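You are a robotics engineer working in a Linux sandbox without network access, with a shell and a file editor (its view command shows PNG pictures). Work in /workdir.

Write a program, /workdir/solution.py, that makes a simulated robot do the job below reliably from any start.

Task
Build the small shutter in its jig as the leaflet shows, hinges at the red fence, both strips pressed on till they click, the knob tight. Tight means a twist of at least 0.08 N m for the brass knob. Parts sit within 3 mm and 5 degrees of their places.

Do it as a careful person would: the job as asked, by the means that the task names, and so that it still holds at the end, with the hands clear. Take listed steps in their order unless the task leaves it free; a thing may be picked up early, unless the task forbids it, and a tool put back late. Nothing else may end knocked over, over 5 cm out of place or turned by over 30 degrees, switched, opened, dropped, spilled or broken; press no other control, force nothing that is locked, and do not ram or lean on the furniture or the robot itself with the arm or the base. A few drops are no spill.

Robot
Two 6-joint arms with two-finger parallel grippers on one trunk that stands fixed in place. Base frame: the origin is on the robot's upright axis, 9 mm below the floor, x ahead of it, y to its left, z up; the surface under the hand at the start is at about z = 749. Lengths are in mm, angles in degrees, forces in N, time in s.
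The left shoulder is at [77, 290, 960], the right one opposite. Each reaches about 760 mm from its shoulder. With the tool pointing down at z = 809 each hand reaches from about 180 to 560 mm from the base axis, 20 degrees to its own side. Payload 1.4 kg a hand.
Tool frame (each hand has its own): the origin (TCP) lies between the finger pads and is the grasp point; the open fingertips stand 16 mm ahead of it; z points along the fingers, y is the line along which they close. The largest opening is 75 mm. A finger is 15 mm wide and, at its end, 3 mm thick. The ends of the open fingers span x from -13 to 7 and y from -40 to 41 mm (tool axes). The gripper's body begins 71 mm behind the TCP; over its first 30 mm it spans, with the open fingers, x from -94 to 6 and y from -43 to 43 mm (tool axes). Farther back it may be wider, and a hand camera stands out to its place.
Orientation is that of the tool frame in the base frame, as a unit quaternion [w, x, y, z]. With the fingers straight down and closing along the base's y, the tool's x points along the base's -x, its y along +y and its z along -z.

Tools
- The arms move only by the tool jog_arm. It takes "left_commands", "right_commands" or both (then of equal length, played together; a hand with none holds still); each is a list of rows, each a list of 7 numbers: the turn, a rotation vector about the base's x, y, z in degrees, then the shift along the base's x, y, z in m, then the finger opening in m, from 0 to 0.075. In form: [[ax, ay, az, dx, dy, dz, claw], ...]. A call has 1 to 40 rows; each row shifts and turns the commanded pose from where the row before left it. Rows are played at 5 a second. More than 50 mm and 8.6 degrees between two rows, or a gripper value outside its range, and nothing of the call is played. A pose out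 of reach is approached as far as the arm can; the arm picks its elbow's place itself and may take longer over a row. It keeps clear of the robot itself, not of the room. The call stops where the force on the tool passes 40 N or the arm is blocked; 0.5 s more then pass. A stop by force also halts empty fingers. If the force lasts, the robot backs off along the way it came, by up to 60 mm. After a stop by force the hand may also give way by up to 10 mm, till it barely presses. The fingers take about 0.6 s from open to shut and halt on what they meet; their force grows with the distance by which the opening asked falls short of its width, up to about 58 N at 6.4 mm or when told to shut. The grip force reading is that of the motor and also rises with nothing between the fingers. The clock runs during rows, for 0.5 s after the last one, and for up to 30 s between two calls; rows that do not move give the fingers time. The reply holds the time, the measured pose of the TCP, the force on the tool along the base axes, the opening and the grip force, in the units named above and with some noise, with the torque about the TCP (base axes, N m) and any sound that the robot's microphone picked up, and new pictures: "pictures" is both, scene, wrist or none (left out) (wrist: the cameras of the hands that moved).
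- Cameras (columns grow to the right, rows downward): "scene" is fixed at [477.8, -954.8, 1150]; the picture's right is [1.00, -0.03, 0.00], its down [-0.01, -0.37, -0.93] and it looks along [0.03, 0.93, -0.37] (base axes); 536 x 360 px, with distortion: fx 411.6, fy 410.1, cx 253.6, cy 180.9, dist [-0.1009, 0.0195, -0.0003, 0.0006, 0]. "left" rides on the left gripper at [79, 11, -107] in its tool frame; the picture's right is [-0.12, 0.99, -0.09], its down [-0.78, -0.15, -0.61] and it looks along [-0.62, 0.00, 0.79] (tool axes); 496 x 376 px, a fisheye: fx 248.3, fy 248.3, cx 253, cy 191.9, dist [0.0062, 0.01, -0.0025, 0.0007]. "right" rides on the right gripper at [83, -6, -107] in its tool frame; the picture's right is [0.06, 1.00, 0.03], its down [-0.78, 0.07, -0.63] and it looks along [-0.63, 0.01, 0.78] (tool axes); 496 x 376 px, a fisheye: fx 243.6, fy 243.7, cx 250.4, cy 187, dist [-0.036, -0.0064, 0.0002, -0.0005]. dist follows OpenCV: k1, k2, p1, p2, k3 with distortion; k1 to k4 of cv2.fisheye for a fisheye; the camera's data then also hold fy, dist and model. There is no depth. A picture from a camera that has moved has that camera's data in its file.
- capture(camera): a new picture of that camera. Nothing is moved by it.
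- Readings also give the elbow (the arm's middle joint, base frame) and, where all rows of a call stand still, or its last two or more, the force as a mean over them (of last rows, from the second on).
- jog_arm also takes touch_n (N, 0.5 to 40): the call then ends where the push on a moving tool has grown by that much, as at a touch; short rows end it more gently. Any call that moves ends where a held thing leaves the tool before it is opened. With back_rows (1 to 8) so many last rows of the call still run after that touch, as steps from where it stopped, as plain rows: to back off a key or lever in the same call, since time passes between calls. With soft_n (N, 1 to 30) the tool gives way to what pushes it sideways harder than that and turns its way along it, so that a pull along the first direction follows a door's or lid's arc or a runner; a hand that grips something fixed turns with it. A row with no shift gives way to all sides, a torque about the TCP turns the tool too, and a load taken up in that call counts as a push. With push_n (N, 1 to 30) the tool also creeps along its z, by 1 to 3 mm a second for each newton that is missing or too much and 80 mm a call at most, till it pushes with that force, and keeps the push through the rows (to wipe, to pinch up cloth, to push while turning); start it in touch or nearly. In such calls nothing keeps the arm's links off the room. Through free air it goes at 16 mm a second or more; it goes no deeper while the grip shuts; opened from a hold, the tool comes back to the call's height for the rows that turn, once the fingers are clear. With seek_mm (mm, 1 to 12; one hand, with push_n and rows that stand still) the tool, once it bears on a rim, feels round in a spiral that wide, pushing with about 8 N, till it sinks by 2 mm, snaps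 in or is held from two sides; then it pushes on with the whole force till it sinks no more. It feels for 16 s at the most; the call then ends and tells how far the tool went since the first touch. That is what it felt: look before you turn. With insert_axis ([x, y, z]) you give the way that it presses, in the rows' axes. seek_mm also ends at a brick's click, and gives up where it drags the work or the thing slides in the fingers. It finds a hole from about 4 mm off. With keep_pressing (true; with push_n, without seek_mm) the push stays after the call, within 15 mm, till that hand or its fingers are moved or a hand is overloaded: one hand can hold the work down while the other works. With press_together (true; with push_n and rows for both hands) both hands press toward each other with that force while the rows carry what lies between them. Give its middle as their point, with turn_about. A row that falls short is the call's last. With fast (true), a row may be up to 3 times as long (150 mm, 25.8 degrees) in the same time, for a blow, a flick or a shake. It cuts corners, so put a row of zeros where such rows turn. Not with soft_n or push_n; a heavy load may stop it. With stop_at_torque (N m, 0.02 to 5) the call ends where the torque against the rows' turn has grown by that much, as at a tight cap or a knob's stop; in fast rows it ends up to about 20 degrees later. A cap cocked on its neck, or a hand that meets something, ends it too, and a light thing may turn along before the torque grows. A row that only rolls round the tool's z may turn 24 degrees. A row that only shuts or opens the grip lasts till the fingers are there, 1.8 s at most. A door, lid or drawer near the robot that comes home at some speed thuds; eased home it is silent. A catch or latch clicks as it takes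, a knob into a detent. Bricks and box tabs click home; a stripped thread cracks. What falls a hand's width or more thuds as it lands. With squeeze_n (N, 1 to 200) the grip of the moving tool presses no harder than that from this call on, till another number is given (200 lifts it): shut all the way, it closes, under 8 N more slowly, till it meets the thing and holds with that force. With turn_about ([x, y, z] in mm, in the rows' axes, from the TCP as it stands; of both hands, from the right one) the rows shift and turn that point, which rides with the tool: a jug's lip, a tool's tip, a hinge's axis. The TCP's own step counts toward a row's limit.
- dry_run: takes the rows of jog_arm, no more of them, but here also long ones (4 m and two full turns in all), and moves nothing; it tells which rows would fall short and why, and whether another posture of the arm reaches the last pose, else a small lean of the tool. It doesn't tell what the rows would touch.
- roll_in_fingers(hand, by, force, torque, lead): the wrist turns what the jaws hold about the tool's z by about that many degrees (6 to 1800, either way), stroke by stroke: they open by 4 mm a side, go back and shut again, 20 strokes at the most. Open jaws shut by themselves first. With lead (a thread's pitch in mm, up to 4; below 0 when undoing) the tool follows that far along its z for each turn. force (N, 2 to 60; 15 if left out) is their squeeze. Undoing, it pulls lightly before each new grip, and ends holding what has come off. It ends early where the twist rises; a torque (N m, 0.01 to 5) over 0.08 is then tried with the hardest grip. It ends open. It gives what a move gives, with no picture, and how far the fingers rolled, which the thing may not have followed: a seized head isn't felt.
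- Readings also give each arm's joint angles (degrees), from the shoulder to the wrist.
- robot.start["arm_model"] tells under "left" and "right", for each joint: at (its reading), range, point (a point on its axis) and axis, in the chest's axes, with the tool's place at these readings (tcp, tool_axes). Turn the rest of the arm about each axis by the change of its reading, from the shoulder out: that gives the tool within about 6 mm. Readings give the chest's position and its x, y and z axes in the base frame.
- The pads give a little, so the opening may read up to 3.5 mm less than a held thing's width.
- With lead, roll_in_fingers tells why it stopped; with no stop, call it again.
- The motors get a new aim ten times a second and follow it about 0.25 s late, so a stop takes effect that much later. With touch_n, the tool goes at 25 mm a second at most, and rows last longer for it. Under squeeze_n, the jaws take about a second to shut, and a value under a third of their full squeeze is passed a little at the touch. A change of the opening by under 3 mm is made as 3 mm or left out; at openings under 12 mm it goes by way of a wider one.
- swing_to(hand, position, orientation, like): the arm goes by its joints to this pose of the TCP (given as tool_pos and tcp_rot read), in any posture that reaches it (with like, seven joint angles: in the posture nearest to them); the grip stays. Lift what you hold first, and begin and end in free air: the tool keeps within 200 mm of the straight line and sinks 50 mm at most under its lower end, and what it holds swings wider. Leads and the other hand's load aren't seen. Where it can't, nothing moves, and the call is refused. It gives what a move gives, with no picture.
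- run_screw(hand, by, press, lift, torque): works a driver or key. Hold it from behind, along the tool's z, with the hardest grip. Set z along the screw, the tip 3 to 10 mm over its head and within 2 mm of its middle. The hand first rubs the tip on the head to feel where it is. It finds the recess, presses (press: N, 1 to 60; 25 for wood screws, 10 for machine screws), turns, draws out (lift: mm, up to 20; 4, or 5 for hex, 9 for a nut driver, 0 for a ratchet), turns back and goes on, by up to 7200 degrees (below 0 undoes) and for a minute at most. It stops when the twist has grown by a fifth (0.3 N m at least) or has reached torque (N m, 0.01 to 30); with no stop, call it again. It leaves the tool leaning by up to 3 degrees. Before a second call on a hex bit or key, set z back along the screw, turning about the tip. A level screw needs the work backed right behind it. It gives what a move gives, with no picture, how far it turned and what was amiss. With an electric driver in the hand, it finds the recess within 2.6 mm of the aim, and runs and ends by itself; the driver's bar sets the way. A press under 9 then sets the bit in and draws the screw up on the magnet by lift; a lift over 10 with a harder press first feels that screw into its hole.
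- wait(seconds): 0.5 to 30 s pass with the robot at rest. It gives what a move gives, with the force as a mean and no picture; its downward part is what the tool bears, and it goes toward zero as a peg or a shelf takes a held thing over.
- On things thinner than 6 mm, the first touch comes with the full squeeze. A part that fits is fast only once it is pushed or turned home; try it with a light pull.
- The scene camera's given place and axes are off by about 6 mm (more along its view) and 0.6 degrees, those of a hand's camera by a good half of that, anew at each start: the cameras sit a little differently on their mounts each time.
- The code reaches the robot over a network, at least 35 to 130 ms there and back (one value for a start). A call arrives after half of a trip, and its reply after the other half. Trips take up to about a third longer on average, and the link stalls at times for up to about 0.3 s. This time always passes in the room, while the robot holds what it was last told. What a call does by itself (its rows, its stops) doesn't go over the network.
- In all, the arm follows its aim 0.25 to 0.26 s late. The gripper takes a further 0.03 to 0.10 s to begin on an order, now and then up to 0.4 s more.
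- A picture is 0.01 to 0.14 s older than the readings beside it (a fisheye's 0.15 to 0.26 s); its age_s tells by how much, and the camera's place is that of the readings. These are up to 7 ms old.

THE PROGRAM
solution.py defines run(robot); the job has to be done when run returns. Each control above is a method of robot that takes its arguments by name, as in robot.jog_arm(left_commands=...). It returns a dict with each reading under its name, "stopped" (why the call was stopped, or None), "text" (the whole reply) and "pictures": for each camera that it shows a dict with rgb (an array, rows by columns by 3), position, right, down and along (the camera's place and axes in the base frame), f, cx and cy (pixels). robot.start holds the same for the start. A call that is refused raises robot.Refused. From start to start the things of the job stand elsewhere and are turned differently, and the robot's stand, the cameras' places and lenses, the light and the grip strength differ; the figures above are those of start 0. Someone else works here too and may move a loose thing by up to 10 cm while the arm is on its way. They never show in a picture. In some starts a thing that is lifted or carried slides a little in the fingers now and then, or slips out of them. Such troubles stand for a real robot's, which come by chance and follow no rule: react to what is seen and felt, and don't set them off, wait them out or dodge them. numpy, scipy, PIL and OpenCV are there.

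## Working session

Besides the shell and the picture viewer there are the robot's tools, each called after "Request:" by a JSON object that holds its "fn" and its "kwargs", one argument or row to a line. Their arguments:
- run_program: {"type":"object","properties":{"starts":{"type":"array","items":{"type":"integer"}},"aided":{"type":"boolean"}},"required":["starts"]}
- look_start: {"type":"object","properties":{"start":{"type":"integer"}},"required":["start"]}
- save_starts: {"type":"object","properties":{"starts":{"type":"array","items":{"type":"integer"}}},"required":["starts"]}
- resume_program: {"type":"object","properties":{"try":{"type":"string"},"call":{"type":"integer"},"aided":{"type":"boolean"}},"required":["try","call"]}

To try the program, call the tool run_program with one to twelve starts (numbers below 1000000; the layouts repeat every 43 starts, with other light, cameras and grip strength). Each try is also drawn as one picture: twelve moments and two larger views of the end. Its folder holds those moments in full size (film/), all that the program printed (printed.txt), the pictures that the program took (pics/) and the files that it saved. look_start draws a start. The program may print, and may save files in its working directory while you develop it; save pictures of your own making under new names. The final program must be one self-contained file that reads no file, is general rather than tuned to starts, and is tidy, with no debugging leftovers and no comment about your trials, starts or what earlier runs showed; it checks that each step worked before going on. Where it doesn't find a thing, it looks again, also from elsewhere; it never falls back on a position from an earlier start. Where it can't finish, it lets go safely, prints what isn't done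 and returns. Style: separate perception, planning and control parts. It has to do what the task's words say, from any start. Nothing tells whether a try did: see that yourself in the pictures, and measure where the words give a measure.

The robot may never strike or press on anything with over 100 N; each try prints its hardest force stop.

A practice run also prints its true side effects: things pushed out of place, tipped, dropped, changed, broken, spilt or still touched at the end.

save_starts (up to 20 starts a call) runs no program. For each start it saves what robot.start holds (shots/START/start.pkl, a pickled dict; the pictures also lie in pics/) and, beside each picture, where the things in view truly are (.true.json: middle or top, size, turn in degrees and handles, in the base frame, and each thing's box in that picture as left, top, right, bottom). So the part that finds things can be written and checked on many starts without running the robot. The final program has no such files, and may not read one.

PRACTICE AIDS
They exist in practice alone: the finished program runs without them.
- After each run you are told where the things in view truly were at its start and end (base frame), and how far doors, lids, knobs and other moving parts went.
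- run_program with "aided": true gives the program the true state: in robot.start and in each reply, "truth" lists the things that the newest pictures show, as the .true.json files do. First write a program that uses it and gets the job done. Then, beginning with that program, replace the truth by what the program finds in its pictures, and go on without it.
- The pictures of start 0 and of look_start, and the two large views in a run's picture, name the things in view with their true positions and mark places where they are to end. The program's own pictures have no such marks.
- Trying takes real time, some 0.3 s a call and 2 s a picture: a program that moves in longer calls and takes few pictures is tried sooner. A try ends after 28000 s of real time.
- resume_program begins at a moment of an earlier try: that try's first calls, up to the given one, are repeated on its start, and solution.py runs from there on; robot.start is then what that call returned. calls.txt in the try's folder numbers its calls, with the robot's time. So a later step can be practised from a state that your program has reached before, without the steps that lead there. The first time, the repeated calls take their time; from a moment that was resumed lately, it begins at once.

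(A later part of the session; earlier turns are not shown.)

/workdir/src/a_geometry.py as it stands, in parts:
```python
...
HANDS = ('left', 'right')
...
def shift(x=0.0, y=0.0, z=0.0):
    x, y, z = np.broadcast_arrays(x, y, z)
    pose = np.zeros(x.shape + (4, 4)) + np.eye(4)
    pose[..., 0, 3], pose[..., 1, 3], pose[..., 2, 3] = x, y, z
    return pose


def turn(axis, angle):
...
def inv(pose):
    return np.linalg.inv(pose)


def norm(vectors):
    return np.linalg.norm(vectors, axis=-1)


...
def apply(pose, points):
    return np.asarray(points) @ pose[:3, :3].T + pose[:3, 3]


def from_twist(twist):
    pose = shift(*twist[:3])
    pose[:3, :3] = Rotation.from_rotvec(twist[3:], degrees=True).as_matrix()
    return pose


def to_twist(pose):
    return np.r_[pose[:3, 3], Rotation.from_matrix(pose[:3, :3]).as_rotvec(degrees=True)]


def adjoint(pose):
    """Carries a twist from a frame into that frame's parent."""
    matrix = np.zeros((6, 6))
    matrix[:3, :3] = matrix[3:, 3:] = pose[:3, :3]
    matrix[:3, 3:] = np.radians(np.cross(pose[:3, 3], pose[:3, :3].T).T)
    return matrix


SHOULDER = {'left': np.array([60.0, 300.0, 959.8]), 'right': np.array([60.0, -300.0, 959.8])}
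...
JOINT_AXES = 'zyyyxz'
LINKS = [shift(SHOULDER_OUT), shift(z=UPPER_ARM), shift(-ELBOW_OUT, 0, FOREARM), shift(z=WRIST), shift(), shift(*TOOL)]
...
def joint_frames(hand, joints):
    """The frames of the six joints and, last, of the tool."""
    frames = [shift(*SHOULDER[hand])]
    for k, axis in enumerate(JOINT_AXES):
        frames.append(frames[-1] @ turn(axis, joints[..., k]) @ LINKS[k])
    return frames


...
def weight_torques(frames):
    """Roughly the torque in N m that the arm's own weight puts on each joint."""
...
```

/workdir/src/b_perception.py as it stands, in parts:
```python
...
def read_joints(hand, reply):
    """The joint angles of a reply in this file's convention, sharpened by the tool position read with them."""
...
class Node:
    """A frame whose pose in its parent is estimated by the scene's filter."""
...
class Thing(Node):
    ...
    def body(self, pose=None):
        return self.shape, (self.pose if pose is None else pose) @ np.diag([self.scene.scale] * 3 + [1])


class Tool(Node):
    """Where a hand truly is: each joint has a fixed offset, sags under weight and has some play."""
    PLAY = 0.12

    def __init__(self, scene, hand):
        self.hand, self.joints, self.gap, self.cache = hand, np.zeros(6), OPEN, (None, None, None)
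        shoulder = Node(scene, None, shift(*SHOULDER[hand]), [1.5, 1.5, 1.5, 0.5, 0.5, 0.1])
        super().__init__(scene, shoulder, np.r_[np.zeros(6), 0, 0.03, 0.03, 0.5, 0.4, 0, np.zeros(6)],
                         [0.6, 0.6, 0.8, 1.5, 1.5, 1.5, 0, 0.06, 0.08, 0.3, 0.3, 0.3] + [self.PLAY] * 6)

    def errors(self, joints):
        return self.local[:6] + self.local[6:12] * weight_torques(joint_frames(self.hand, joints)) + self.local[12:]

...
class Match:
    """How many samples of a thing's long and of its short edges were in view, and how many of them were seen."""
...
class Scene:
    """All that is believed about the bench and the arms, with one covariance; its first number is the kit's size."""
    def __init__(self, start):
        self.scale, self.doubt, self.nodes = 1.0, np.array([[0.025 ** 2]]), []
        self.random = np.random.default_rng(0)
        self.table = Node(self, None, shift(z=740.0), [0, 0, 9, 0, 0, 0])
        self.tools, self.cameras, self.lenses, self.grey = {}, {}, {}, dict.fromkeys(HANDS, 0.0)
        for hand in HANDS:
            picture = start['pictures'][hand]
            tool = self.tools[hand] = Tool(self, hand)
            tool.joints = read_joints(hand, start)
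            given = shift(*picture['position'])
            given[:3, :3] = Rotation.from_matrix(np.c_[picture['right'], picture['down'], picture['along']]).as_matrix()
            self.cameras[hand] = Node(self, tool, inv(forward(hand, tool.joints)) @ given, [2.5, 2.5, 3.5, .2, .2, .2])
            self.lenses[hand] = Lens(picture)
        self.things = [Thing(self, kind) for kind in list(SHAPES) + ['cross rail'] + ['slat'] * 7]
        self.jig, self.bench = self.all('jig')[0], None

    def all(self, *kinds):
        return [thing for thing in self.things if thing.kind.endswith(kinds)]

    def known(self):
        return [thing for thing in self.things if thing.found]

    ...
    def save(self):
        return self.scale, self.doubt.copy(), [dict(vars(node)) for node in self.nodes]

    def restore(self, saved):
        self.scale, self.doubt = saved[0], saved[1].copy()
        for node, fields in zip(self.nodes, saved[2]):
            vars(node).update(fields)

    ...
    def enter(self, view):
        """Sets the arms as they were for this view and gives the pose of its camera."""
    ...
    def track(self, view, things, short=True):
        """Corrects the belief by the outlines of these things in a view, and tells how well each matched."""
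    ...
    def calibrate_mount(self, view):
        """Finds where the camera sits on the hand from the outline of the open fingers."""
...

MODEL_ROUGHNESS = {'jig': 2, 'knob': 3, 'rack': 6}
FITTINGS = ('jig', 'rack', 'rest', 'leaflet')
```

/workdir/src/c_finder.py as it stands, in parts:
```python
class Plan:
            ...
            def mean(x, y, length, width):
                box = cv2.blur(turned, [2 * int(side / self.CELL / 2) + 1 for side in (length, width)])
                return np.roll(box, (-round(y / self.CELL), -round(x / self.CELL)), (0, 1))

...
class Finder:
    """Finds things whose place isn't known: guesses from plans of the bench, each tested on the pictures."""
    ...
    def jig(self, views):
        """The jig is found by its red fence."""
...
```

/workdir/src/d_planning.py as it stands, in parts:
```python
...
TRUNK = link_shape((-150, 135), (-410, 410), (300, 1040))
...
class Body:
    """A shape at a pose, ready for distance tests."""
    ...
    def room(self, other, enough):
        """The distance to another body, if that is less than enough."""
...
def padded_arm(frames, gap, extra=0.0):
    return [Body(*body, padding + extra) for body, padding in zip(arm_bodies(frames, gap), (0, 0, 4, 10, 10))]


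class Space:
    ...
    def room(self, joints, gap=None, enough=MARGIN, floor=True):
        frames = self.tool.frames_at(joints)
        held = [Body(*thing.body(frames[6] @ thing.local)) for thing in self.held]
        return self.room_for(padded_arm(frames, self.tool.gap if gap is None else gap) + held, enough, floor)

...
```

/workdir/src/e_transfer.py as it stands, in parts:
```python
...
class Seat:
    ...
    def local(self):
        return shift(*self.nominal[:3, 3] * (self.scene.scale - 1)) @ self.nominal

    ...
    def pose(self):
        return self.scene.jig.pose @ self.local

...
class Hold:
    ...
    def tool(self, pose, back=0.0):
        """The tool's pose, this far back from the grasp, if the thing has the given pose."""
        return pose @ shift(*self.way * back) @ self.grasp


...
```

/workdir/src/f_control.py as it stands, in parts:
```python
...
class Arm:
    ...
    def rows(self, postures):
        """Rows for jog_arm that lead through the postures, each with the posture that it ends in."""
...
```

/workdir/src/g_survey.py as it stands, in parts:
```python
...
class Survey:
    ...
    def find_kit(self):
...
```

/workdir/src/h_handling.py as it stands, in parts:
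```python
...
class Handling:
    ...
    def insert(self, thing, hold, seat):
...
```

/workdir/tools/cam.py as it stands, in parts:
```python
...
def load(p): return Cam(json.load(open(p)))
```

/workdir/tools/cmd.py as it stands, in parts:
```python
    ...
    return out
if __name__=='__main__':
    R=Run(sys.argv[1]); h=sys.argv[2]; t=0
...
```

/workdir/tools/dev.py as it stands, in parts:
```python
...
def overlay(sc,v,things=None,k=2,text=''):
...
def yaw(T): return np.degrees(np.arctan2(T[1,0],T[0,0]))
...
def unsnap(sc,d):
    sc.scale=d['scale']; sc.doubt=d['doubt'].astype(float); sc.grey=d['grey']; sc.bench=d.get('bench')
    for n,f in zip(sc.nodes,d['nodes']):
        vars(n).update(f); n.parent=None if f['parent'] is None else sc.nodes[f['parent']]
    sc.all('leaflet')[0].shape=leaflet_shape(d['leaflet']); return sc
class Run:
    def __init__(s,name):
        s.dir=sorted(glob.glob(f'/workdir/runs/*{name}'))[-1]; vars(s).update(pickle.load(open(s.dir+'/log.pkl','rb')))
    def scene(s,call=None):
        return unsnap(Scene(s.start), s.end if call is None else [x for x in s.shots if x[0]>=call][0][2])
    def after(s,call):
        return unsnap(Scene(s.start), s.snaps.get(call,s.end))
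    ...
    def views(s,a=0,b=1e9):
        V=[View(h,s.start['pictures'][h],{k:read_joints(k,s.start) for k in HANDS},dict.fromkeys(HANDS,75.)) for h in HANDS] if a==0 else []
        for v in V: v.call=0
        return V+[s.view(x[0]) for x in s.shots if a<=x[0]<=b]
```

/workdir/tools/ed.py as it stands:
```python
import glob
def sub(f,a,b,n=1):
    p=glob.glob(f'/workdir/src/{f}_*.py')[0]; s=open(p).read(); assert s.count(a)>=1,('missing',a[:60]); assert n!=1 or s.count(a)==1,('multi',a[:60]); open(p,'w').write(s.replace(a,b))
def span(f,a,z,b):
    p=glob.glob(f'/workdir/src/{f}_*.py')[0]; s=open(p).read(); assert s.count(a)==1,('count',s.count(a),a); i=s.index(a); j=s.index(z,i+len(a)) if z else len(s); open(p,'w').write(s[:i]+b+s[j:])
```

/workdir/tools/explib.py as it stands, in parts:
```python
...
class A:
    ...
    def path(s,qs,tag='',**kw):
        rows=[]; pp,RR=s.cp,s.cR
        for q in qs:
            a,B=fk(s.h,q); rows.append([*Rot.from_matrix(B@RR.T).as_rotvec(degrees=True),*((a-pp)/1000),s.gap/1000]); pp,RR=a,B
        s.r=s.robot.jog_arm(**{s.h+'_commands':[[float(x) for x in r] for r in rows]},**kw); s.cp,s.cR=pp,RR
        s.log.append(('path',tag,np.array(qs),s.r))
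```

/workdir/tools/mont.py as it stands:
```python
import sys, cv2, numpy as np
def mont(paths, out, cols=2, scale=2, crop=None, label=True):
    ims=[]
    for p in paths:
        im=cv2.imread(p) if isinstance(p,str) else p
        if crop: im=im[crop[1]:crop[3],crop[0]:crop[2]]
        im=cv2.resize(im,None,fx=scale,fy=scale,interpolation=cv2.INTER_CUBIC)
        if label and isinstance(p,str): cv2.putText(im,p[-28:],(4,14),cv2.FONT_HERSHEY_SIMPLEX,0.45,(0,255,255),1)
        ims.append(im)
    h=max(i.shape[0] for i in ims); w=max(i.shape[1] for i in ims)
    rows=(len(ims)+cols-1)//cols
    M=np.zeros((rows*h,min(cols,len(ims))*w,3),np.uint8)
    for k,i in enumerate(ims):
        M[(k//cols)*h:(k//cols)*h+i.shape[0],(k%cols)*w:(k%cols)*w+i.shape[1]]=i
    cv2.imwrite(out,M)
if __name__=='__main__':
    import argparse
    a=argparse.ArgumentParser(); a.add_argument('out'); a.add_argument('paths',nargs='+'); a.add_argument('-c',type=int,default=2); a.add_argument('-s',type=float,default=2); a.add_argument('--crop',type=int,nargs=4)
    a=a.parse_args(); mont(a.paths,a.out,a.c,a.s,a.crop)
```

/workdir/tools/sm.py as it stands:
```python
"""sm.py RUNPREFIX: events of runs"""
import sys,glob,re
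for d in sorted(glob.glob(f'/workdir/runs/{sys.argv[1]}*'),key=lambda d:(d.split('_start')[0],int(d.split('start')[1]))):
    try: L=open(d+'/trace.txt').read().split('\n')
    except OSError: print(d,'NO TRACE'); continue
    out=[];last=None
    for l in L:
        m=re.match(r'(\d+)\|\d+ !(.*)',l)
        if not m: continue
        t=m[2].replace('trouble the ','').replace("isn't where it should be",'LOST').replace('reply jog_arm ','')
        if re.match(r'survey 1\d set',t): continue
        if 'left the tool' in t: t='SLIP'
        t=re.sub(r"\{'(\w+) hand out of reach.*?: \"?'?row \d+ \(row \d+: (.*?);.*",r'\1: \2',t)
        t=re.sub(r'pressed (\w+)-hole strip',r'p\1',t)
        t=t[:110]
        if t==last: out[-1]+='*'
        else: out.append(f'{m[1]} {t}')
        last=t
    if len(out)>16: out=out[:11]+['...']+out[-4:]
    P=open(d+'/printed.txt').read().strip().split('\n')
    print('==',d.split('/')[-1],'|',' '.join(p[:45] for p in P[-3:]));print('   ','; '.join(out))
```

```bash
cd /workdir && cat tools/ov.py; grep "guess jig\|survey" runs/026_start6/trace.txt; python3 - <<'E'
exec(open('tools/dev.py').read())
R=Run('026_start6')
print([(c,h) for c,h,_ in R.shots[:18]])
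for c in (8,28,68,None):
    sc=R.after(c); print(c,sc.scale,sc.table.pose[2,3],np.sqrt(sc.doubt[0,0]),np.sqrt(sc.doubt[3,3]),sc.jig.pose[:3,3],[t.local[:6] for t in sc.tools.values()])
R=Run('026_start0'); sc=R.after(184)
for i in (185,186,189,192,195):
    j=read_joints('right',R.calls[i-1][2]); fr=joint_frames('right',j)
    print(j,[round(b.room(Body(TRUNK,shift()),200)) for b in padded_arm(fr,27)],fr[2][:3,3],fr[3][:3,3],fr[4][:3,3],apply(fr[6],[95,0,-115]))
E
rm -f view/o.png; K=1.3 C=2 python3 tools/ov.py 026_start6 8 28 41 53
```

```text
"""ov.py run call call ... : belief after each picture drawn over it (prefix b = before, r = raw)"""
exec(open('/workdir/tools/dev.py').read())
R=Run(sys.argv[1]); ims=[]; k=float(os.environ.get('K',1.5))
for a in sys.argv[2:]:
    v=R.view(int(a.lstrip('br'))); sc=R.scene(v.call) if a[0]=='b' else R.after(v.call)
    ims.append(cv2.resize(v.picture['rgb'][...,::-1],None,fx=k,fy=k,interpolation=cv2.INTER_CUBIC) if a[0]=='r' else overlay(sc,v,[t for t in sc.known() if t.kind not in('leaflet','rest')],k,a))
mont(ims,'/workdir/view/o.png',int(os.environ.get('C',2)),1)
8|8 guess jig [572.63 -35.39 735.06] [149.   133.89  20.    12.4 ] 0.87 70.24
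8|8 guess jig [369.18 -18.71 740.29] [342.   245.83  50.    35.94] 0.72 105.37
28|46 !survey 16 set()
[(2, 'left'), (4, 'right'), (6, 'right'), (8, 'left'), (10, 'right'), (12, 'right'), (14, 'right'), (16, 'left'), (18, 'right'), (20, 'right'), (22, 'left'), (24, 'right'), (26, 'left'), (28, 'right'), (31, 'right'), (33, 'right'), (35, 'right'), (37, 'right')]
8 1.0236653021733726 740.1920448327285 0.005628292046342357 3.6002985459620085 [379.49 -20.55 740.19] [array([-0.29, -0.2 , -0.1 ,  0.02,  0.03, -1.5 ]), array([-1.23, -0.51,  0.37, -0.32, -1.09,  4.17])]
28 1.005022437239544 752.5182843549057 0.0018770591012878196 1.8892559422602329 [385.81 -16.83 752.52] [array([-0.14,  0.37, -0.43,  0.49, -0.23, -2.48]), array([-0.94, -1.58,  0.89, -2.73, -1.42,  4.05])]
68 1.0052415031772797 750.4235691555442 0.0013990356715673745 1.5923162256676322 [386.22 -16.53 750.42] [array([-0.08,  0.58, -0.22,  0.11, -0.24, -2.46]), array([-0.83, -1.66,  1.2 , -3.38, -1.34,  4.04])]
None 1.0023930023960155 749.9993716418875 0.0006949716732387042 1.226088559861742 [386.9  -14.89 750.  ] [array([ 0.09,  0.59,  0.16, -0.35, -0.26, -2.33]), array([-0.72, -1.39,  1.56, -3.72, -1.25,  4.22])]
[69.55 69.32 39.1  49.78 33.08 56.  ] [138, 131, 18, 35, 5] [ 153.28  -49.83 1053.03] [ 241.11  185.73 1032.54] [250.67 211.37 964.11] [175.02 204.56 836.86]
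[69.54 69.39 38.01 50.72 33.09 56.  ] [138, 131, 18, 35, 6] [ 153.37  -49.75 1052.75] [ 241.37  186.1  1036.77] [250.97 211.84 968.39] [175.42 205.22 841.07]
[69.54 67.26 40.31 48.14 33.3  55.99] [140, 133, 20, 35, 10] [ 152.12  -53.14 1061.84] [ 240.11  182.65 1045.07] [250.71 211.06 977.89] [177.41 209.41 849.09]
[69.72 67.24 38.33 50.62 33.59 56.  ] [138, 131, 19, 36, 11] [ 151.33  -52.9  1061.94] [ 238.73  183.58 1053.96] [249.05 211.49 986.54] [175.95 208.56 857.65]
[69.81 67.89 40.29 47.89 33.5  56.  ] [138, 131, 18, 33, 7] [ 151.33  -51.68 1059.18] [ 238.15  184.35 1039.77] [248.47 212.41 972.41] [175.29 209.64 843.56]
```

View /workdir/view/o.png

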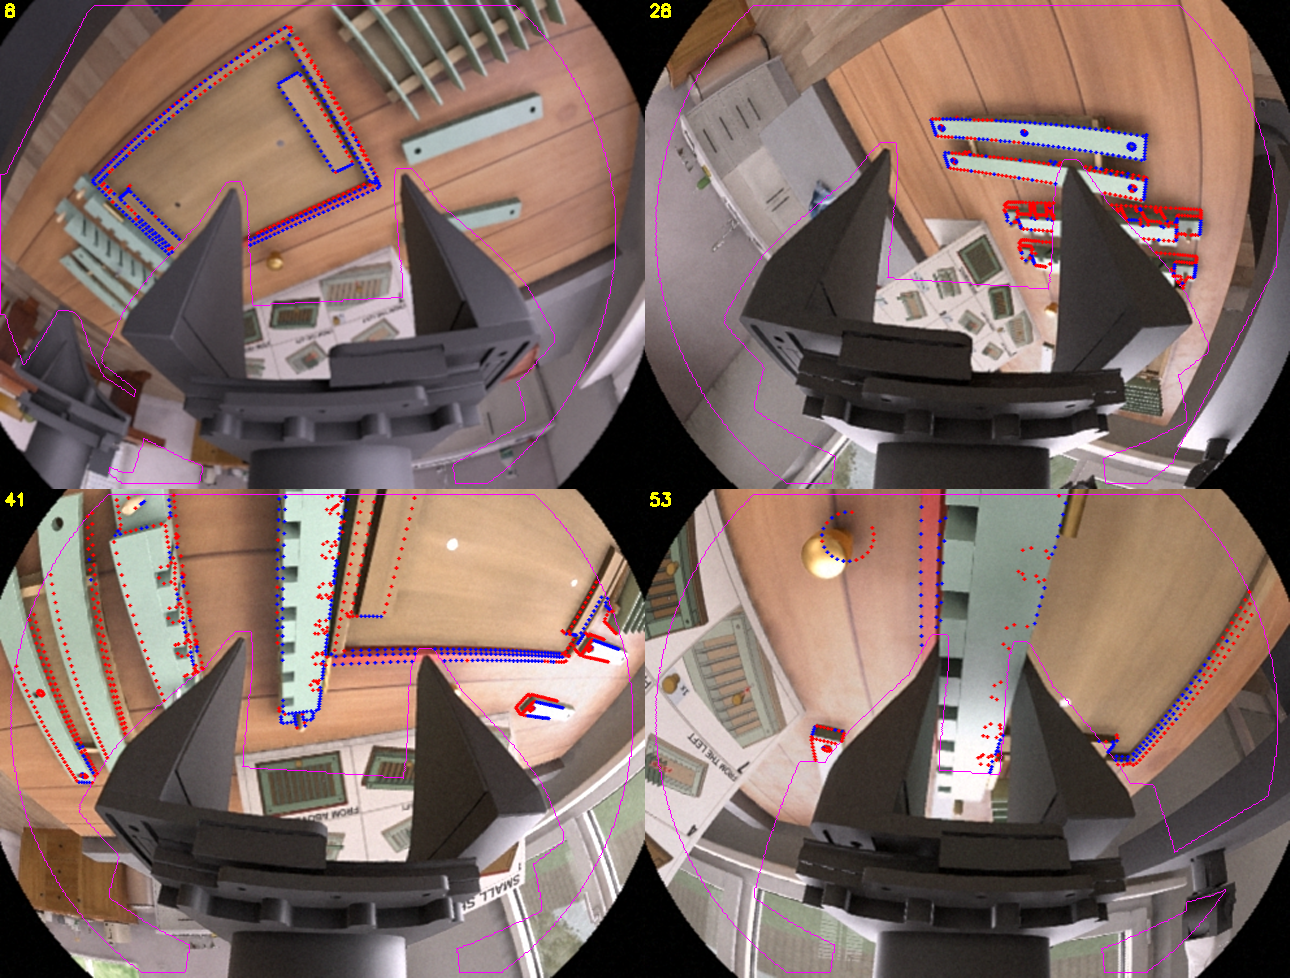

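```bash
cd /workdir && python3 - <<'E'
exec(open('tools/dev.py').read())
np.set_printoptions(precision=1)
A=[]
for name in ['026_start%d'%k for k in range(8)]+['024_start16','014_start40','014_start83','014_start126']:
    R=Run(name); sc=R.scene(); 
    for h,t in sc.tools.items():
        a=np.r_[t.local[:12],to_twist(shift(*-SHOULDER[h])@t.parent.local)]; A.append(a)
        print(name[4:],h[0],a)
A=np.array(A); np.set_printoptions(precision=2); print(A.mean(0)); print(A.std(0))
E
```

```text
start0 l [-0.4  0.3 -0.1  1.6 -1.7 -0.8  0.   0.  -0.   0.4  0.6 -0.   1.3 -1.3  0.4 -0.2 -0.9 -0. ]
start0 r [-0.8  0.3  0.1  1.7 -2.1 -0.5  0.   0.1  0.   0.4  0.9  0.1  1.6 -1.2 -0.6 -0.  -1.3 -0. ]
start1 l [ 0.2 -0.6  0.8 -2.9  0.3  0.9  0.   0.1  0.   0.4  0.9  0.1 -4.2 -0.4  0.5 -0.1 -0.8  0. ]
start1 r [ 0.   0.1 -0.2 -1.7 -0.1 -0.5  0.   0.1  0.   0.4  0.6  0.1 -2.8  0.4 -0.4 -0.1 -0.9  0. ]
start2 l [-1.1 -0.4  0.3 -2.4 -1.3  2.   0.   0.1  0.1  0.4  0.5  0.1 -5.8 -1.5  0.3 -0.  -1.1 -0. ]
start2 r [-1.1  0.3 -0.4  1.5 -0.9 -2.2  0.   0.   0.1  0.3  0.9 -0.1 -0.1  0.9 -0.2 -0.1 -1.  -0. ]
start3 l [ 0.7  0.7 -0.5  4.8 -0.1  0.8  0.   0.   0.   0.3  1.1 -0.   8.1 -1.4 -1.3 -0.2 -0.7  0. ]
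start3 r [ 0.2 -0.4  0.4 -1.  -1.5 -2.6  0.   0.1  0.1  0.5  0.9  0.1 -3.  -3.6  1.2 -0.  -0.7  0. ]
start4 l [ 1.3 -0.1  0.1  1.2  3.6  3.3  0.   0.   0.   0.5  0.7 -0.1  0.6  2.2 -0.1  0.2 -0.4  0. ]
start4 r [ 0.1 -0.   0.6 -0.9 -0.8  1.5  0.   0.1  0.   0.5  0.9  0.2 -3.2 -2.3  0.1  0.1 -1.3  0. ]
start5 l [ 1.2  0.2  0.   2.2  1.2  2.1  0.   0.1 -0.   0.6  0.4  0.1  1.7 -0.6 -0.4 -0.1 -1.   0. ]
start5 r [ 1.4  0.3 -0.3 -0.8  1.2 -2.2  0.   0.1  0.   0.5  0.6  0.  -0.9 -0.1  0.4  0.1 -1.3  0. ]
start6 l [ 0.1  0.6  0.2 -0.4 -0.3 -2.3  0.   0.   0.   0.2  0.7  0.1  1.7 -3.1  1.   0.1 -1.5 -0. ]
start6 r [-0.7 -1.4  1.6 -3.7 -1.2  4.2  0.   0.1  0.   0.2  0.6 -0.1 -5.8  0.8 -1.2 -0.2 -2.1 -0. ]
start7 l [-0.7 -0.   0.2 -2.7  0.9  0.6  0.   0.   0.   0.3  0.6  0.  -3.   2.   1.3  0.1 -0.7 -0. ]
start7 r [-0.7  0.2  0.2  0.5  0.6  1.8  0.   0.1 -0.   0.6  0.7  0.1  0.8 -0.7 -1.3 -0.1 -1.2 -0. ]
start16 l [-1.1 -0.2  0.5 -1.6  1.2 -0.6  0.   0.1 -0.   0.8  1.1  0.1 -3.6  1.3  3.2 -0.  -0.9 -0. ]
start16 r [-0.2  0.3 -0.7  4.2  3.1 -0.6  0.   0.   0.   0.9  0.9  0.2  0.2 -0.2 -2.9  0.3 -0.4 -0. ]
start40 l [0.  0.  0.  0.  0.  0.  0.  0.  0.  0.5 0.4 0.  0.  0.  0.  0.  0.  0. ]
start40 r [0.  0.  0.  0.  0.  0.  0.  0.  0.  0.5 0.4 0.  0.  0.  0.  0.  0.  0. ]
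start83 l [0.  0.  0.  0.  0.  0.  0.  0.  0.  0.5 0.4 0.  0.  0.  0.  0.  0.  0. ]
start83 r [0.  0.  0.  0.  0.  0.  0.  0.  0.  0.5 0.4 0.  0.  0.  0.  0.  0.  0. ]
start126 l [0.  0.  0.  0.  0.  0.  0.  0.  0.  0.5 0.4 0.  0.  0.  0.  0.  0.  0. ]
start126 r [0.  0.  0.  0.  0.  0.  0.  0.  0.  0.5 0.4 0.  0.  0.  0.  0.  0.  0. ]
[-0.07  0.01  0.12 -0.01  0.08  0.2   0.    0.05  0.03  0.46  0.67  0.04 -0.68 -0.37  0.01 -0.01 -0.76 -0.  ]
[0.68 0.41 0.44 2.02 1.32 1.67 0.   0.02 0.02 0.16 0.23 0.08 2.89 1.38 1.09 0.11 0.56 0.02]
```

```bash
cd /workdir && cat > tools/poses.py <<'E'
"""poses.py runs...: camera poses against the jig from each picture alone -> /workdir/data/poses_RUN.pkl"""
exec(open('/workdir/tools/dev.py').read())
os.makedirs('/workdir/data',exist_ok=True)
for name in sys.argv[1:]:
    R=Run(name); end=R.scene(); out=[]; sc=Scene(R.start)
    for v in R.views(1):
        unsnap(sc,R.snaps.get(v.call,R.end))
        seated=[k for k,t in enumerate(sc.things) if t.found and t.parent is sc.jig and t.kind not in FITTINGS]
        if v.call<=30:
            unsnap(sc,R.end); seated=[]
            for t in sc.things: t.found=t.kind=='jig'
        sc.scale=end.scale
        for k in seated:
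            if end.things[k].parent is end.jig: sc.things[k].local=end.things[k].local
        sc.enter(v); cam=sc.cameras[v.hand]
        for it in range(2):
            sc.doubt[:]=0; sc.doubt[cam.block,cam.block]=np.diag(np.square([3,3,3,.7,.7,.7]))
            m=sum(sc.track(v,[sc.jig]+[sc.things[k] for k in seated]).values(),Match())
        P=sc.doubt[cam.block,cam.block]; info=inv(P)-np.diag(1/np.square([3,3,3,.7,.7,.7]))
        prev=[c[2] for c in R.calls[:v.call] if 'time_s' in c[2] and v.hand+'_commands' in c[1]]
        if m.seen>60 and m.share>.6: out.append(dict(call=v.call,hand=v.hand,joints=v.joints[v.hand],pose=inv(sc.jig.pose)@cam.pose,info=info,share=m.share,held=[t.kind for t in sc.things if t.parent is sc.tools[v.hand]]))
    s0=Scene(R.start); given={h:s0.cameras[h].local for h in HANDS}
    for v in R.views(0,8): s0.calibrate_mount(v)
    pickle.dump(dict(views=out,jig=end.jig.pose,given=given,mount={h:s0.cameras[h].local for h in HANDS}),open(f'/workdir/data/poses_{name}.pkl','wb')); print(name,len(out),len(R.shots))
E
(python3 tools/poses.py 026_start{0,1,2,3} & python3 tools/poses.py 026_start{4,5,6,7}; wait)
```

```text
026_start0 94 101
026_start1 72 77
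026_start2 79 82
026_start3 77 81
026_start4 127 144
026_start5 62 69
026_start6 55 75
026_start7 106 116
```

```bash
cd /workdir && cat > tools/ard.py <<'E'
exec(open('/workdir/tools/dev.py').read())
names=[];sig=[]
def add(n,s): names.append(n); sig.append(s)
for k in range(7):
    for a,s in zip(('x','y','z','rx','ry','rz'),(1.5,1.5,1.5,.6,.6,.6)): add(f'L{k}{a}',s)
for k in range(6): add(f'off{k+1}',1.5)
for k in range(6): add(f'sag{k+1}',.4)
for k in range(6): add(f'gain{k+1}',.5)
for k in range(6): add(f'quad{k+1}',.5)
for k in range(6): add(f'back{k+1}',.3)
for a,s in zip(('x','y','z','rx','ry','rz'),(.5,.5,.5,.3,.3,.3)): add('M'+a,s)
N=len(names); sig=np.array(sig); mu=np.zeros(N)
MID=np.array([0,40,80,50,0,0])
def model(h,j,p,M):
    fr=joint_frames(h,j); w=weight_torques(fr); u=np.radians(j-MID)
    feats=[np.ones(6),w,u,u*u,np.tanh(w/.05)]
    e=sum(f*p[42+6*i:48+6*i] for i,f in enumerate(feats))
    T=shift(*SHOULDER[h]); H=np.zeros((6,N)); JT=np.zeros((6,6))
    for k,ax in enumerate(JOINT_AXES):
        T=T@from_twist(p[6*k:6*k+6]); A=adjoint(T); H[:,6*k:6*k+6]=A; JT[:,k]=A[:,3+'xyz'.index(ax)]
        T=T@turn(ax,j[k]+e[k])@(LINKS[k] if k<5 else np.eye(4))
    T=T@shift(z=40)@from_twist(p[36:42]); H[:,36:42]=adjoint(T); T=T@shift(z=-40)@LINKS[5]@M@from_twist(p[-6:]); H[:,-6:]=adjoint(T)
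    for i,f in enumerate(feats): H[:,42+6*i:48+6*i]=JT*f
    A=adjoint(inv(T)); return T,A@H,A@JT
D=[]
for f in sorted(glob.glob('/workdir/data/poses_*')):
    d=pickle.load(open(f,'rb')); keep=[]
    for v in sorted(d['views'],key=lambda v:-np.linalg.slogdet(v['info']+np.eye(6)*1e-3)[1]):
        if all(k['hand']!=v['hand'] or np.abs(k['joints']-v['joints']).max()>5 for k in keep): keep.append(v)
    d['views']=keep; d['p']=np.zeros(2*N+4); d['name']=f[-12:-4]; D.append(d)
    for v in keep: v['w']=1
def fit(sig,mu,play,its,learn=True):
  for it in range(its):
    S=[];V=[];pl=[];ll=0
    for d in D:
        P0=np.r_[sig,sig,30,30,30,5]**2+1e-10; m0=np.r_[mu,mu,0,0,0,0]; L=np.diag(1/P0); b=(m0-d['p'])/P0; rows=[]
        J=d['jig']@from_twist(np.r_[d['p'][-4:-1],0,0,d['p'][-1]]); q=((m0-d['p'])**2/P0).sum(); ld=np.log(P0).sum()
        for v in d['views']:
            s=HANDS.index(v['hand']); T,H,JT=model(v['hand'],v['joints'],d['p'][s*N:s*N+N],d['mount'][v['hand']])
            r=to_twist(inv(T)@J@v['pose']); F=np.zeros((6,2*N+4)); F[:,s*N:s*N+N]=H; F[:,-4:]=-adjoint(inv(T)@J)[:,[0,1,2,5]]
            W=inv(inv(v['info']+1e-4*np.eye(6))*.5+(JT*play**2)@JT.T)*v['w']; L+=F.T@W@F; b+=F.T@W@r; rows.append((r,F,W,JT)); q+=r@W@r; ld-=np.linalg.slogdet(W)[1]
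        C=inv(L); x=C@b; d['p']=d['p']+x; ll+=-.5*(q-b@x+ld+np.linalg.slogdet(L)[1])
        for v,(r,F,W,JT) in zip(d['views'],rows):
            e=r-F@x; K=(play**2)[:,None]*JT.T@W; pl.append((K@e)**2+play**2-np.diag(K@JT)*play**2+np.diag(K@F@C@F.T@K.T)); v['w']=min(1,(8+6)/(8+e@W@e/v['w'])); v['e']=e
        S+=[d['p'][:N],d['p'][N:2*N]]; V+=[np.diag(C)[:N],np.diag(C)[N:2*N]]
    S=np.array(S);V=np.array(V)
    if it>1 and learn:
        g=(1-V/(sig**2+1e-10)).clip(1e-4); mu=mu+((S-mu).sum(0)/g.sum(0))*np.isin(names,MEANS)*.7
        sig=np.sqrt(((S-mu)**2).sum(0)/g.sum(0))*(sig>1e-3); sig=np.where(np.isin(names,MEANS),np.maximum(sig,.01),sig); play=np.sqrt(np.mean(pl,0))
  print('ll',round(ll),'play',play,'views',sum(len(d['views']) for d in D)); print({n:(round(float(m),2),round(float(s),2)) for n,m,s in zip(names,mu,sig) if s>.03 or abs(m)>.01})
  return sig,mu,play,S
MEANS=['L0ry']+[f'sag{k}' for k in range(2,7)]+[f'back{k}' for k in range(4,7)]
if __name__=='__main__':
    base=np.array([n.startswith(('L0','off','sag','M')) for n in names])
    fit(sig*base,mu,np.full(6,.1),12)
    s,m,p,S=fit(sig,mu,np.full(6,.1),25)
    big=np.flatnonzero(s>.25); np.set_printoptions(precision=1); print([names[k] for k in big]); print(S[:,big])
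E
time python3 tools/ard.py
```

```text
ll 903 play [0.1  0.04 0.04 0.06 0.05 0.05] views 430
{'L0x': (0.0, 8.91), 'L0y': (0.0, 1.42), 'L0z': (0.0, 1.93), 'L0rx': (0.0, 0.13), 'L0ry': (-1.05, 0.25), 'L0rz': (0.0, 0.15), 'off1': (0.0, 0.38), 'off2': (0.0, 0.23), 'off3': (0.0, 0.2), 'off4': (0.0, 2.24), 'off5': (0.0, 1.37), 'off6': (0.0, 2.07), 'sag2': (0.06, 0.01), 'sag3': (0.04, 0.01), 'sag4': (0.3, 0.08), 'sag5': (0.54, 0.05), 'sag6': (1.24, 0.5), 'back4': (0.05, 0.02), 'back5': (0.05, 0.01), 'back6': (-0.01, 0.04), 'Mx': (0.0, 0.17), 'My': (0.0, 0.36), 'Mz': (0.0, 0.5), 'Mrx': (0.0, 0.1), 'Mry': (0.0, 0.05), 'Mrz': (0.0, 0.08)}
ll 960 play [0.09 0.03 0.03 0.05 0.03 0.04] views 430
{'L0x': (0.0, 9.06), 'L0y': (0.0, 1.39), 'L0z': (0.0, 1.44), 'L0rx': (0.0, 0.14), 'L0ry': (-1.04, 0.27), 'L0rz': (0.0, 0.14), 'L1x': (0.0, 0.78), 'L1z': (0.0, 1.46), 'L1ry': (0.0, 0.09), 'L2x': (0.0, 0.31), 'L2z': (0.0, 0.14), 'L2ry': (0.0, 0.05), 'L3x': (0.0, 0.09), 'L3z': (0.0, 0.05), 'L3rx': (0.0, 0.05), 'L3ry': (0.0, 0.83), 'L4x': (0.0, 0.04), 'L4rx': (0.0, 0.5), 'L5x': (0.0, 0.04), 'L5z': (0.0, 0.59), 'L5rx': (0.0, 0.3), 'L5ry': (0.0, 0.06), 'L5rz': (0.0, 0.72), 'L6x': (0.0, 0.15), 'L6y': (0.0, 0.19), 'L6z': (0.0, 0.58), 'L6rx': (0.0, 0.04), 'L6rz': (0.0, 0.7), 'off1': (0.0, 0.36), 'off2': (0.0, 0.22), 'off3': (0.0, 0.12), 'off4': (0.0, 2.08), 'off5': (0.0, 1.24), 'off6': (0.0, 1.8), 'sag2': (0.06, 0.01), 'sag3': (0.05, 0.01), 'sag4': (0.28, 0.07), 'sag5': (0.48, 0.02), 'sag6': (1.19, 0.31), 'gain1': (0.0, 0.08), 'gain3': (0.0, 0.04), 'gain4': (0.0, 0.08), 'quad3': (0.0, 0.04), 'quad5': (0.0, 0.08), 'back2': (0.0, 0.04), 'back4': (0.05, 0.02), 'back5': (0.06, 0.01), 'Mx': (0.0, 0.07), 'My': (0.0, 0.06), 'Mz': (0.0, 0.06), 'Mrx': (0.0, 0.08), 'Mry': (0.0, 0.04), 'Mrz': (0.0, 0.07)}
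['L0x', 'L0y', 'L0z', 'L0ry', 'L1x', 'L1z', 'L2x', 'L3ry', 'L4rx', 'L5z', 'L5rx', 'L5rz', 'L6z', 'L6rz', 'off1', 'off4', 'off5', 'off6', 'sag6']
[[-3.  -0.2 -0.  -1.   0.2 -0.   0.1  0.2 -0.2 -0.1 -0.1 -0.1 -0.1 -0.1  0.2  1.4 -1.4 -0.6  1.1]
 [ 3.1  0.1  0.  -1.1  0.3  0.  -0.1  0.2 -0.3  0.  -0.1 -0.   0.  -0.  -0.2  1.3 -1.7 -0.2  1.2]
 [-0.5 -0.5  0.  -0.8 -1.2  0.  -0.  -0.4  0.  -0.2  0.   0.1 -0.2  0.1  0.1 -2.2  0.1  0.7  1.2]
 [ 0.1  0.5 -0.  -0.9  0.4 -0.   0.  -0.3 -0.  -0.1 -0.  -0.1 -0.1 -0.1 -0.1 -1.7 -0.  -0.4  1.2]
 [-8.9 -1.3  0.5 -1.1 -0.1  0.5  0.  -0.3 -0.2  0.2 -0.1  0.3  0.2  0.2 -0.1 -1.9 -1.   1.6  1.2]
 [ 8.9  1.3 -0.5 -1.1  0.1 -0.5  0.   0.2 -0.1 -0.4 -0.  -0.3 -0.4 -0.3 -0.1  1.1 -0.7 -1.7  1.1]
 [ 9.1  0.8 -1.3 -1.2 -0.4 -1.3  0.2  0.7  0.   0.1  0.   0.1  0.1  0.1  0.3  4.4  0.2  0.5  1.2]
 [-9.1 -0.8  1.3 -0.7 -0.1  1.3 -0.2 -0.1 -0.2 -0.2 -0.1 -0.3 -0.2 -0.3 -0.1 -0.8 -1.2 -1.9  1.1]
 [ 5.4  1.7 -0.  -0.4 -0.8 -0.  -0.1  0.2  0.5 -0.1  0.2  0.4 -0.1  0.4  0.5  1.2  2.9  2.5  1.1]
 [-5.1 -1.7  0.  -1.2 -1.4  0.  -0.2 -0.1 -0.1 -0.8 -0.   0.2 -0.8  0.2 -0.5 -0.7 -0.6  1.2  1.3]
 [ 8.4 -0.4 -0.4 -0.9 -0.4 -0.4  0.1  0.3  0.2  0.2  0.1  0.3  0.2  0.2 -0.   1.8  1.   1.7  1.1]
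 [-8.3  0.4  0.4 -1.3  0.3  0.4  0.1 -0.2  0.2 -0.4  0.1 -0.3 -0.4 -0.3  0.2 -1.   1.  -1.7  1.2]
 [ 4.9  1.   0.3 -1.3  0.5  0.4 -0.1 -0.1 -0.  -0.  -0.  -0.3 -0.  -0.2  0.3 -0.4 -0.2 -1.6  1.2]
 [-5.3 -1.  -0.4 -1.5 -0.2 -0.4  0.1 -0.5 -0.1 -0.1 -0.1  0.5 -0.1  0.5 -0.2 -3.3 -0.8  3.3  1.1]
 [-5.9  0.6  1.2 -0.8 -0.3  1.2  0.1 -0.4  0.1 -0.1  0.   0.1 -0.1  0.1  0.  -2.5  0.8  0.6  1. ]
 [ 5.3 -0.6 -1.2 -1.2 -0.4 -1.2  0.1  0.1  0.1 -0.8  0.   0.2 -0.8  0.2 -0.1  0.3  0.6  1.4  1.3]]
real	0m8.498s
user	0m8.380s
sys	0m0.064s
```

```bash
cd /workdir
python3 - <<'E'
import sys; sys.path.insert(0,'tools')
from ed import *
sub('b',"    PLAY = 0.12\n","    PLAY = np.array([0.12, 0.06, 0.06, 0.09, 0.08, 0.08])\n")
span('b',"        shoulder = Node(scene, None","    def errors",'''        shoulder = Node(scene, None, shift(*SHOULDER[hand]) @ turn('y', -1), [1.2, 1.2, 1.5, 0.2, 0.35, 0.1])
        super().__init__(scene, shoulder, np.r_[np.zeros(6), 0, 0.06, 0.045, 0.3, 0.55, 1.1, np.zeros(6)],
                         [0.45, 0.3, 0.3, 2.4, 1.9, 2.2, 0, 0.02, 0.02, 0.12, 0.15, 0.4, *self.PLAY])

''')
sub('b',"        self.things = [Thing(","        first_joints = [tool.block.start for tool in self.tools.values()]\n        self.doubt[np.ix_(first_joints, first_joints)] += SHARED_SWING_ERROR ** 2\n        self.things = [Thing(")
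sub('b',"MODEL_ROUGHNESS = {","SHARED_SWING_ERROR = 1.4\nMODEL_ROUGHNESS = {")
E
cat > tools/sv.py <<'E'
"""sv.py runs...: replays the survey on recorded views and checks it against the truth"""
exec(open('/workdir/tools/dev.py').read())
if os.environ.get('T'):
    def trace(*a): print(*['%.2f'%x if isinstance(x,float) else x for x in a])
def replay(name):
    R=Run(name); last=max(int(l.split('|')[0]) for l in open(R.dir+'/trace.txt') if '!survey' in l); V=R.views(1,last); sc=Scene(R.start)
    class S(Survey):
        def look_from(s,hand,route):
            if V: s.views.append(V.pop(0)); sc.enter(s.views[-1])
            return True
        def cover(s,points,wanted,most):
            for _ in range(most): s.look_from(0,0)
    s=S(sc,None,R.start); s.find_kit(); return R,sc,s,last
def check(R,sc,s,last):
    T={}
    for c in R.calls[:last]:
        for t in c[2].get('truth',[]): T[(t['name'],tuple(t['centre'][:2]))]=t
    A=[];B=[];bad=[]
    for t in sc.known():
        c=[x for x in T.values() if x['name'].endswith(t.kind) and t.kind not in FITTINGS]
        if not c: continue
        mid=apply(t.body()[1],(t.shape.low+t.shape.high)/2); x=min(c,key=lambda x:norm(x['centre']-mid)); A.append(mid); B.append(x['centre'])
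        if 'stile' in t.kind:
            size=x['size'][0]/310
            if abs((yaw(t.pose)-x['yaw']+180)%360-180)>20: bad.append('FLIP '+t.kind)
    A=np.array(A);B=np.array(B); r=Rotation.align_vectors(B-B.mean(0),A-A.mean(0))[0]; e=norm(r.apply(A-A.mean(0))-B+B.mean(0))
    M={}
    for v in s.views:
        sv=sc.save()
        for t,m in sc.track(v,[t for t in sc.known() if t.kind not in FITTINGS[1:]]).items(): M[t.kind]=M.get(t.kind,Match())+m
        sc.restore(sv)
    return 'err %.1f/%.1f dz %.1f scale %+.3f+-%.3f'%(e.mean(),e.max(),(A-B).mean(0)[2],sc.scale-size,sc.doubt[0,0]**.5),' '.join('%s %d'%(k[:3],100*m.share) for k,m in M.items()),bad,[t.kind for t in sc.things if not t.found]
if __name__=='__main__':
  for name in sys.argv[1:]:
    t0=time.process_time(); R,sc,s,last=replay(name); t1=time.process_time()-t0
    print(name[4:],len(s.views),'%.0fs'%t1,*check(R,sc,s,last),flush=True)
    pickle.dump(dict(start=R.start,scene=sc),open(f'/workdir/data/scene_{int(name.split("start")[1])%43}.pkl','wb'))
E
(python3 tools/sv.py 026_start{0,1,2,3} 012_start16 & python3 tools/sv.py 026_start{4,5,6,7}; wait)
```

```text
start0 16 9s err 1.6/3.0 dz 1.3 scale +0.004+-0.001 hin 89 stu 83 cro 78 two 95 thr 96 sla 77 kno 79 jig 81 [] []
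start4 16 9s err 2.1/14.5 dz -0.3 scale -0.001+-0.001 hin 87 stu 76 cro 90 two 87 thr 89 sla 71 kno 53 jig 78 [] []
start5 16 9s err 1.2/4.4 dz 1.8 scale -0.000+-0.001 hin 86 stu 85 cro 84 two 94 thr 90 sla 79 kno 77 jig 80 [] []
start1 16 9s err 0.9/2.3 dz 0.8 scale -0.001+-0.001 hin 84 stu 84 cro 87 two 97 thr 96 sla 75 kno 83 jig 84 [] []
start2 16 9s err 0.9/3.4 dz 2.7 scale -0.004+-0.001 hin 85 stu 80 cro 88 two 83 thr 85 sla 71 kno 79 jig 82 [] []
start3 15 9s err 51.6/385.8 dz 2.3 scale +0.002+-0.001 hin 83 stu 82 cro 89 two 96 thr 96 sla 67 kno 61 jig 81 [] []
start16 15 9s err 0.7/1.6 dz 3.1 scale -0.005+-0.001 hin 84 stu 87 cro 94 two 93 thr 95 sla 83 kno 76 jig 81 [] []Traceback (most recent call last):
  File "/workdir/tools/sv.py", line 36, in <module>
    print(name[4:],len(s.views),'%.0fs'%t1,*check(R,sc,s,last),flush=True)
                                            ~~~~~^^^^^^^^^^^^^
  File "/workdir/tools/sv.py", line 32, in check
    return 'err %.1f/%.1f dz %.1f scale %+.3f+-%.3f'%(e.mean(),e.max(),(A-B).mean(0)[2],sc.scale-size,sc.doubt[0,0]**.5),' '.join('%s %d'%(k[:3],100*m.share) for k,m in M.items()),bad,[t.kind for t in sc.things if not t.found]
                                                                                                 ^^^^
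UnboundLocalError: cannot access local variable 'size' where it is not associated with a value
```

```bash
cd /workdir && sed -i 's/A=\[\];B=\[\];bad=\[\]/A=[];B=[];bad=[];size=0;K=[]/; s/A.append(mid); B.append/K.append(t.kind); A.append(mid); B.append/; s/^    M={}/    M={}; bad+=[(k,a.round()) for k,a,x in zip(K,A,e) if x>max(6,.6*e.max())]/' tools/sv.py; (python3 tools/sv.py 026_start{3,4,7} & T=1 python3 tools/sv.py 026_start6 | awk '$0!~/guess/ || $(NF-1)>0.5' | cut -c1-170| head -40; wait)
```

```text
start3 15 9s err 51.6/385.8 dz 2.3 scale +0.002+-0.001 hin 83 stu 82 cro 89 two 96 thr 96 sla 67 kno 61 jig 81 [('knob', array([428., 309., 745.]))] []
start4 16 9s err 2.1/14.5 dz -0.3 scale -0.001+-0.001 hin 87 stu 76 cro 90 two 87 thr 89 sla 71 kno 53 jig 78 [('knob', array([ 508., -254.,  754.]))] []
start7 16 9s err 1.0/3.3 dz 2.3 scale -0.003+-0.001 hin 76 stu 89 cro 77 two 87 thr 89 sla 70 kno 72 jig 81 [] []
guess jig [576.73 -48.11 734.21] [155.   133.34  19.    12.14] 0.84 67.18
guess jig [373.02 -29.   740.48] [324.   260.03  34.    25.26] 0.80 124.19
guess two-hole strip [ 467.98 -405.83  755.26] [221.   135.7   76.    38.98] 0.59 41.03
guess three-hole strip [ 467.97 -405.82  755.27] [221.   135.65 105.    38.89] 0.54 27.84
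guess two-hole strip [ 459.5  -456.69  756.8 ] [222.   159.81  82.    39.22] 0.65 62.23
guess three-hole strip [ 459.62 -456.69  756.78] [223.   160.44 113.    40.44] 0.60 49.68
guess cross rail [495.93 274.82 747.95] [230.   229.87 120.   118.05] 0.99 190.42
guess cross rail [ 410.04 -392.12  747.6 ] [235.   140.84 135.    46.39] 0.51 20.73
guess cross rail [636.02 211.78 749.89] [176.   175.76 111.   108.07] 0.99 154.68
guess three-hole strip [ 466.91 -402.13  759.42] [224.   137.02 114.    44.38] 0.54 29.29
guess slat [358.04 198.27 763.42] [120.   111.01  34.    31.86] 0.93 73.57
guess slat [355.12 229.45 763.81] [117.   108.33  26.    21.21] 0.91 65.19
guess slat [351.72 260.26 764.2 ] [77.   69.96 21.   20.78] 0.93 46.64
guess slat [348.15 291.51 764.42] [94.   89.27 20.   15.76] 0.92 53.73
guess slat [344.71 322.41 764.77] [70.   63.99 24.   16.88] 0.86 38.57
guess slat [350.15 354.72 764.78] [63.   48.37 23.    5.7 ] 0.63 15.37
guess slat [338.31 384.28 764.98] [78.   53.51 35.   26.18] 0.71 28.83
guess slat [331.85 414.81 765.06] [90.   62.13 35.   19.62] 0.65 25.51
round [533.46 -81.85 754.72] 0.28170532
guess knob [523.84 -84.83 758.13] [ 0.    0.   70.   43.41] 0.62 11.91
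!survey 16 {'studded stile', 'rest', 'hinged stile', 'three-hole strip'}
guess three-hole strip [ 466.43 -401.41  761.45] [225.   138.03 114.    44.84] 0.54 30.32
guess three-hole strip [ 466.42 -401.4   761.45] [225.   138.02 114.    44.72] 0.54 30.19
!survey 16 {'studded stile', 'rest', 'hinged stile', 'three-hole strip'}
guess three-hole strip [ 466.42 -401.39  761.45] [225.   138.01 114.    44.57] 0.54 30.02
guess three-hole strip [ 466.44 -401.41  761.45] [225.   137.97 114.    44.76] 0.54 30.18
!survey 16 {'studded stile', 'rest', 'hinged stile', 'three-hole strip'}
start6 16 39s err 13.5/50.3 dz -3.7 scale +1.034+-0.002 cro 83 two 35 sla 69 kno 55 jig 55 [('two-hole strip', array([ 460., -451.,  762.]))] ['hinged stile', 'studded st
```

```bash
cd /workdir && rm -f view/o.png; python3 - <<'E'
exec(open('tools/dev.py').read())
R=Run('026_start6'); V=R.views(0,28); sc=Scene(R.start)
for v in V[:6]: sc.calibrate_mount(v)
Finder(sc).jig(V[:6]); ims=[]
for v in V:
    m=sc.track(v,[sc.jig])[sc.jig]
    print(v.call,v.hand,m.counts,round(m.share,2),round(sc.scale,3),sc.table.pose[2,3].round(1),sc.tools[v.hand].local[[0,3,4,5]])
    ims.append(overlay(sc,v,[sc.jig],1,str(v.call)))
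mont(ims[:9],'view/o.png',3,1)
E
```

```text
0 left [323.   258.85  36.    26.69] 0.8 1.025 740.6 [-1.77 -0.17 -0.27 -1.7 ]
0 right [229.   124.11  40.     4.5 ] 0.48 1.047 737.2 [-1.92 -0.32  0.04  4.34]
2 left [333.   239.37  48.    35.03] 0.72 1.045 737.5 [-2.01  0.26 -0.25 -1.7 ]
4 right [244.   147.46  45.     3.47] 0.52 1.05 736.7 [-3.7  -0.01  0.31  3.47]
6 right [320.   161.03  35.     7.57] 0.47 1.048 740.7 [-3.67 -0.36 -0.7   3.53]
8 left [410.   289.06  36.    32.09] 0.72 1.046 738.9 [-2.81  0.   -0.27 -2.27]
10 right [324.   162.92  49.     3.42] 0.45 1.05 738.3 [-3.62 -0.74 -0.51  4.25]
12 right [260.    63.41  40.     6.27] 0.23 1.05 738.3 [-3.62 -0.74 -0.51  4.25]
14 right [299.   174.56  45.     7.77] 0.53 1.054 735.9 [-3.58 -1.2  -0.71  3.97]
16 left [274.   241.72  30.    18.41] 0.86 1.049 737.8 [-2.31 -0.   -0.47 -2.11]
18 right [246.   129.29  28.     5.46] 0.49 1.05 737.7 [-3.56 -1.12 -0.64  4.14]
20 right [118.   102.01  16.     3.31] 0.79 1.05 738.0 [-3.51 -1.1  -0.67  4.14]
22 left [177.   142.87  35.    20.22] 0.77 1.047 738.1 [-2.25 -0.27 -0.33 -1.87]
24 right [168.    89.26  33.     5.82] 0.47 1.048 738.2 [-3.72 -1.02 -0.68  4.15]
26 left [51.   48.4   9.    7.98] 0.94 1.046 738.8 [-2.42 -0.28 -0.36 -2.01]
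28 right [32.   12.68  9.    0.01] 0.31 1.046 738.8 [-3.73 -0.97 -0.68  4.14]
```

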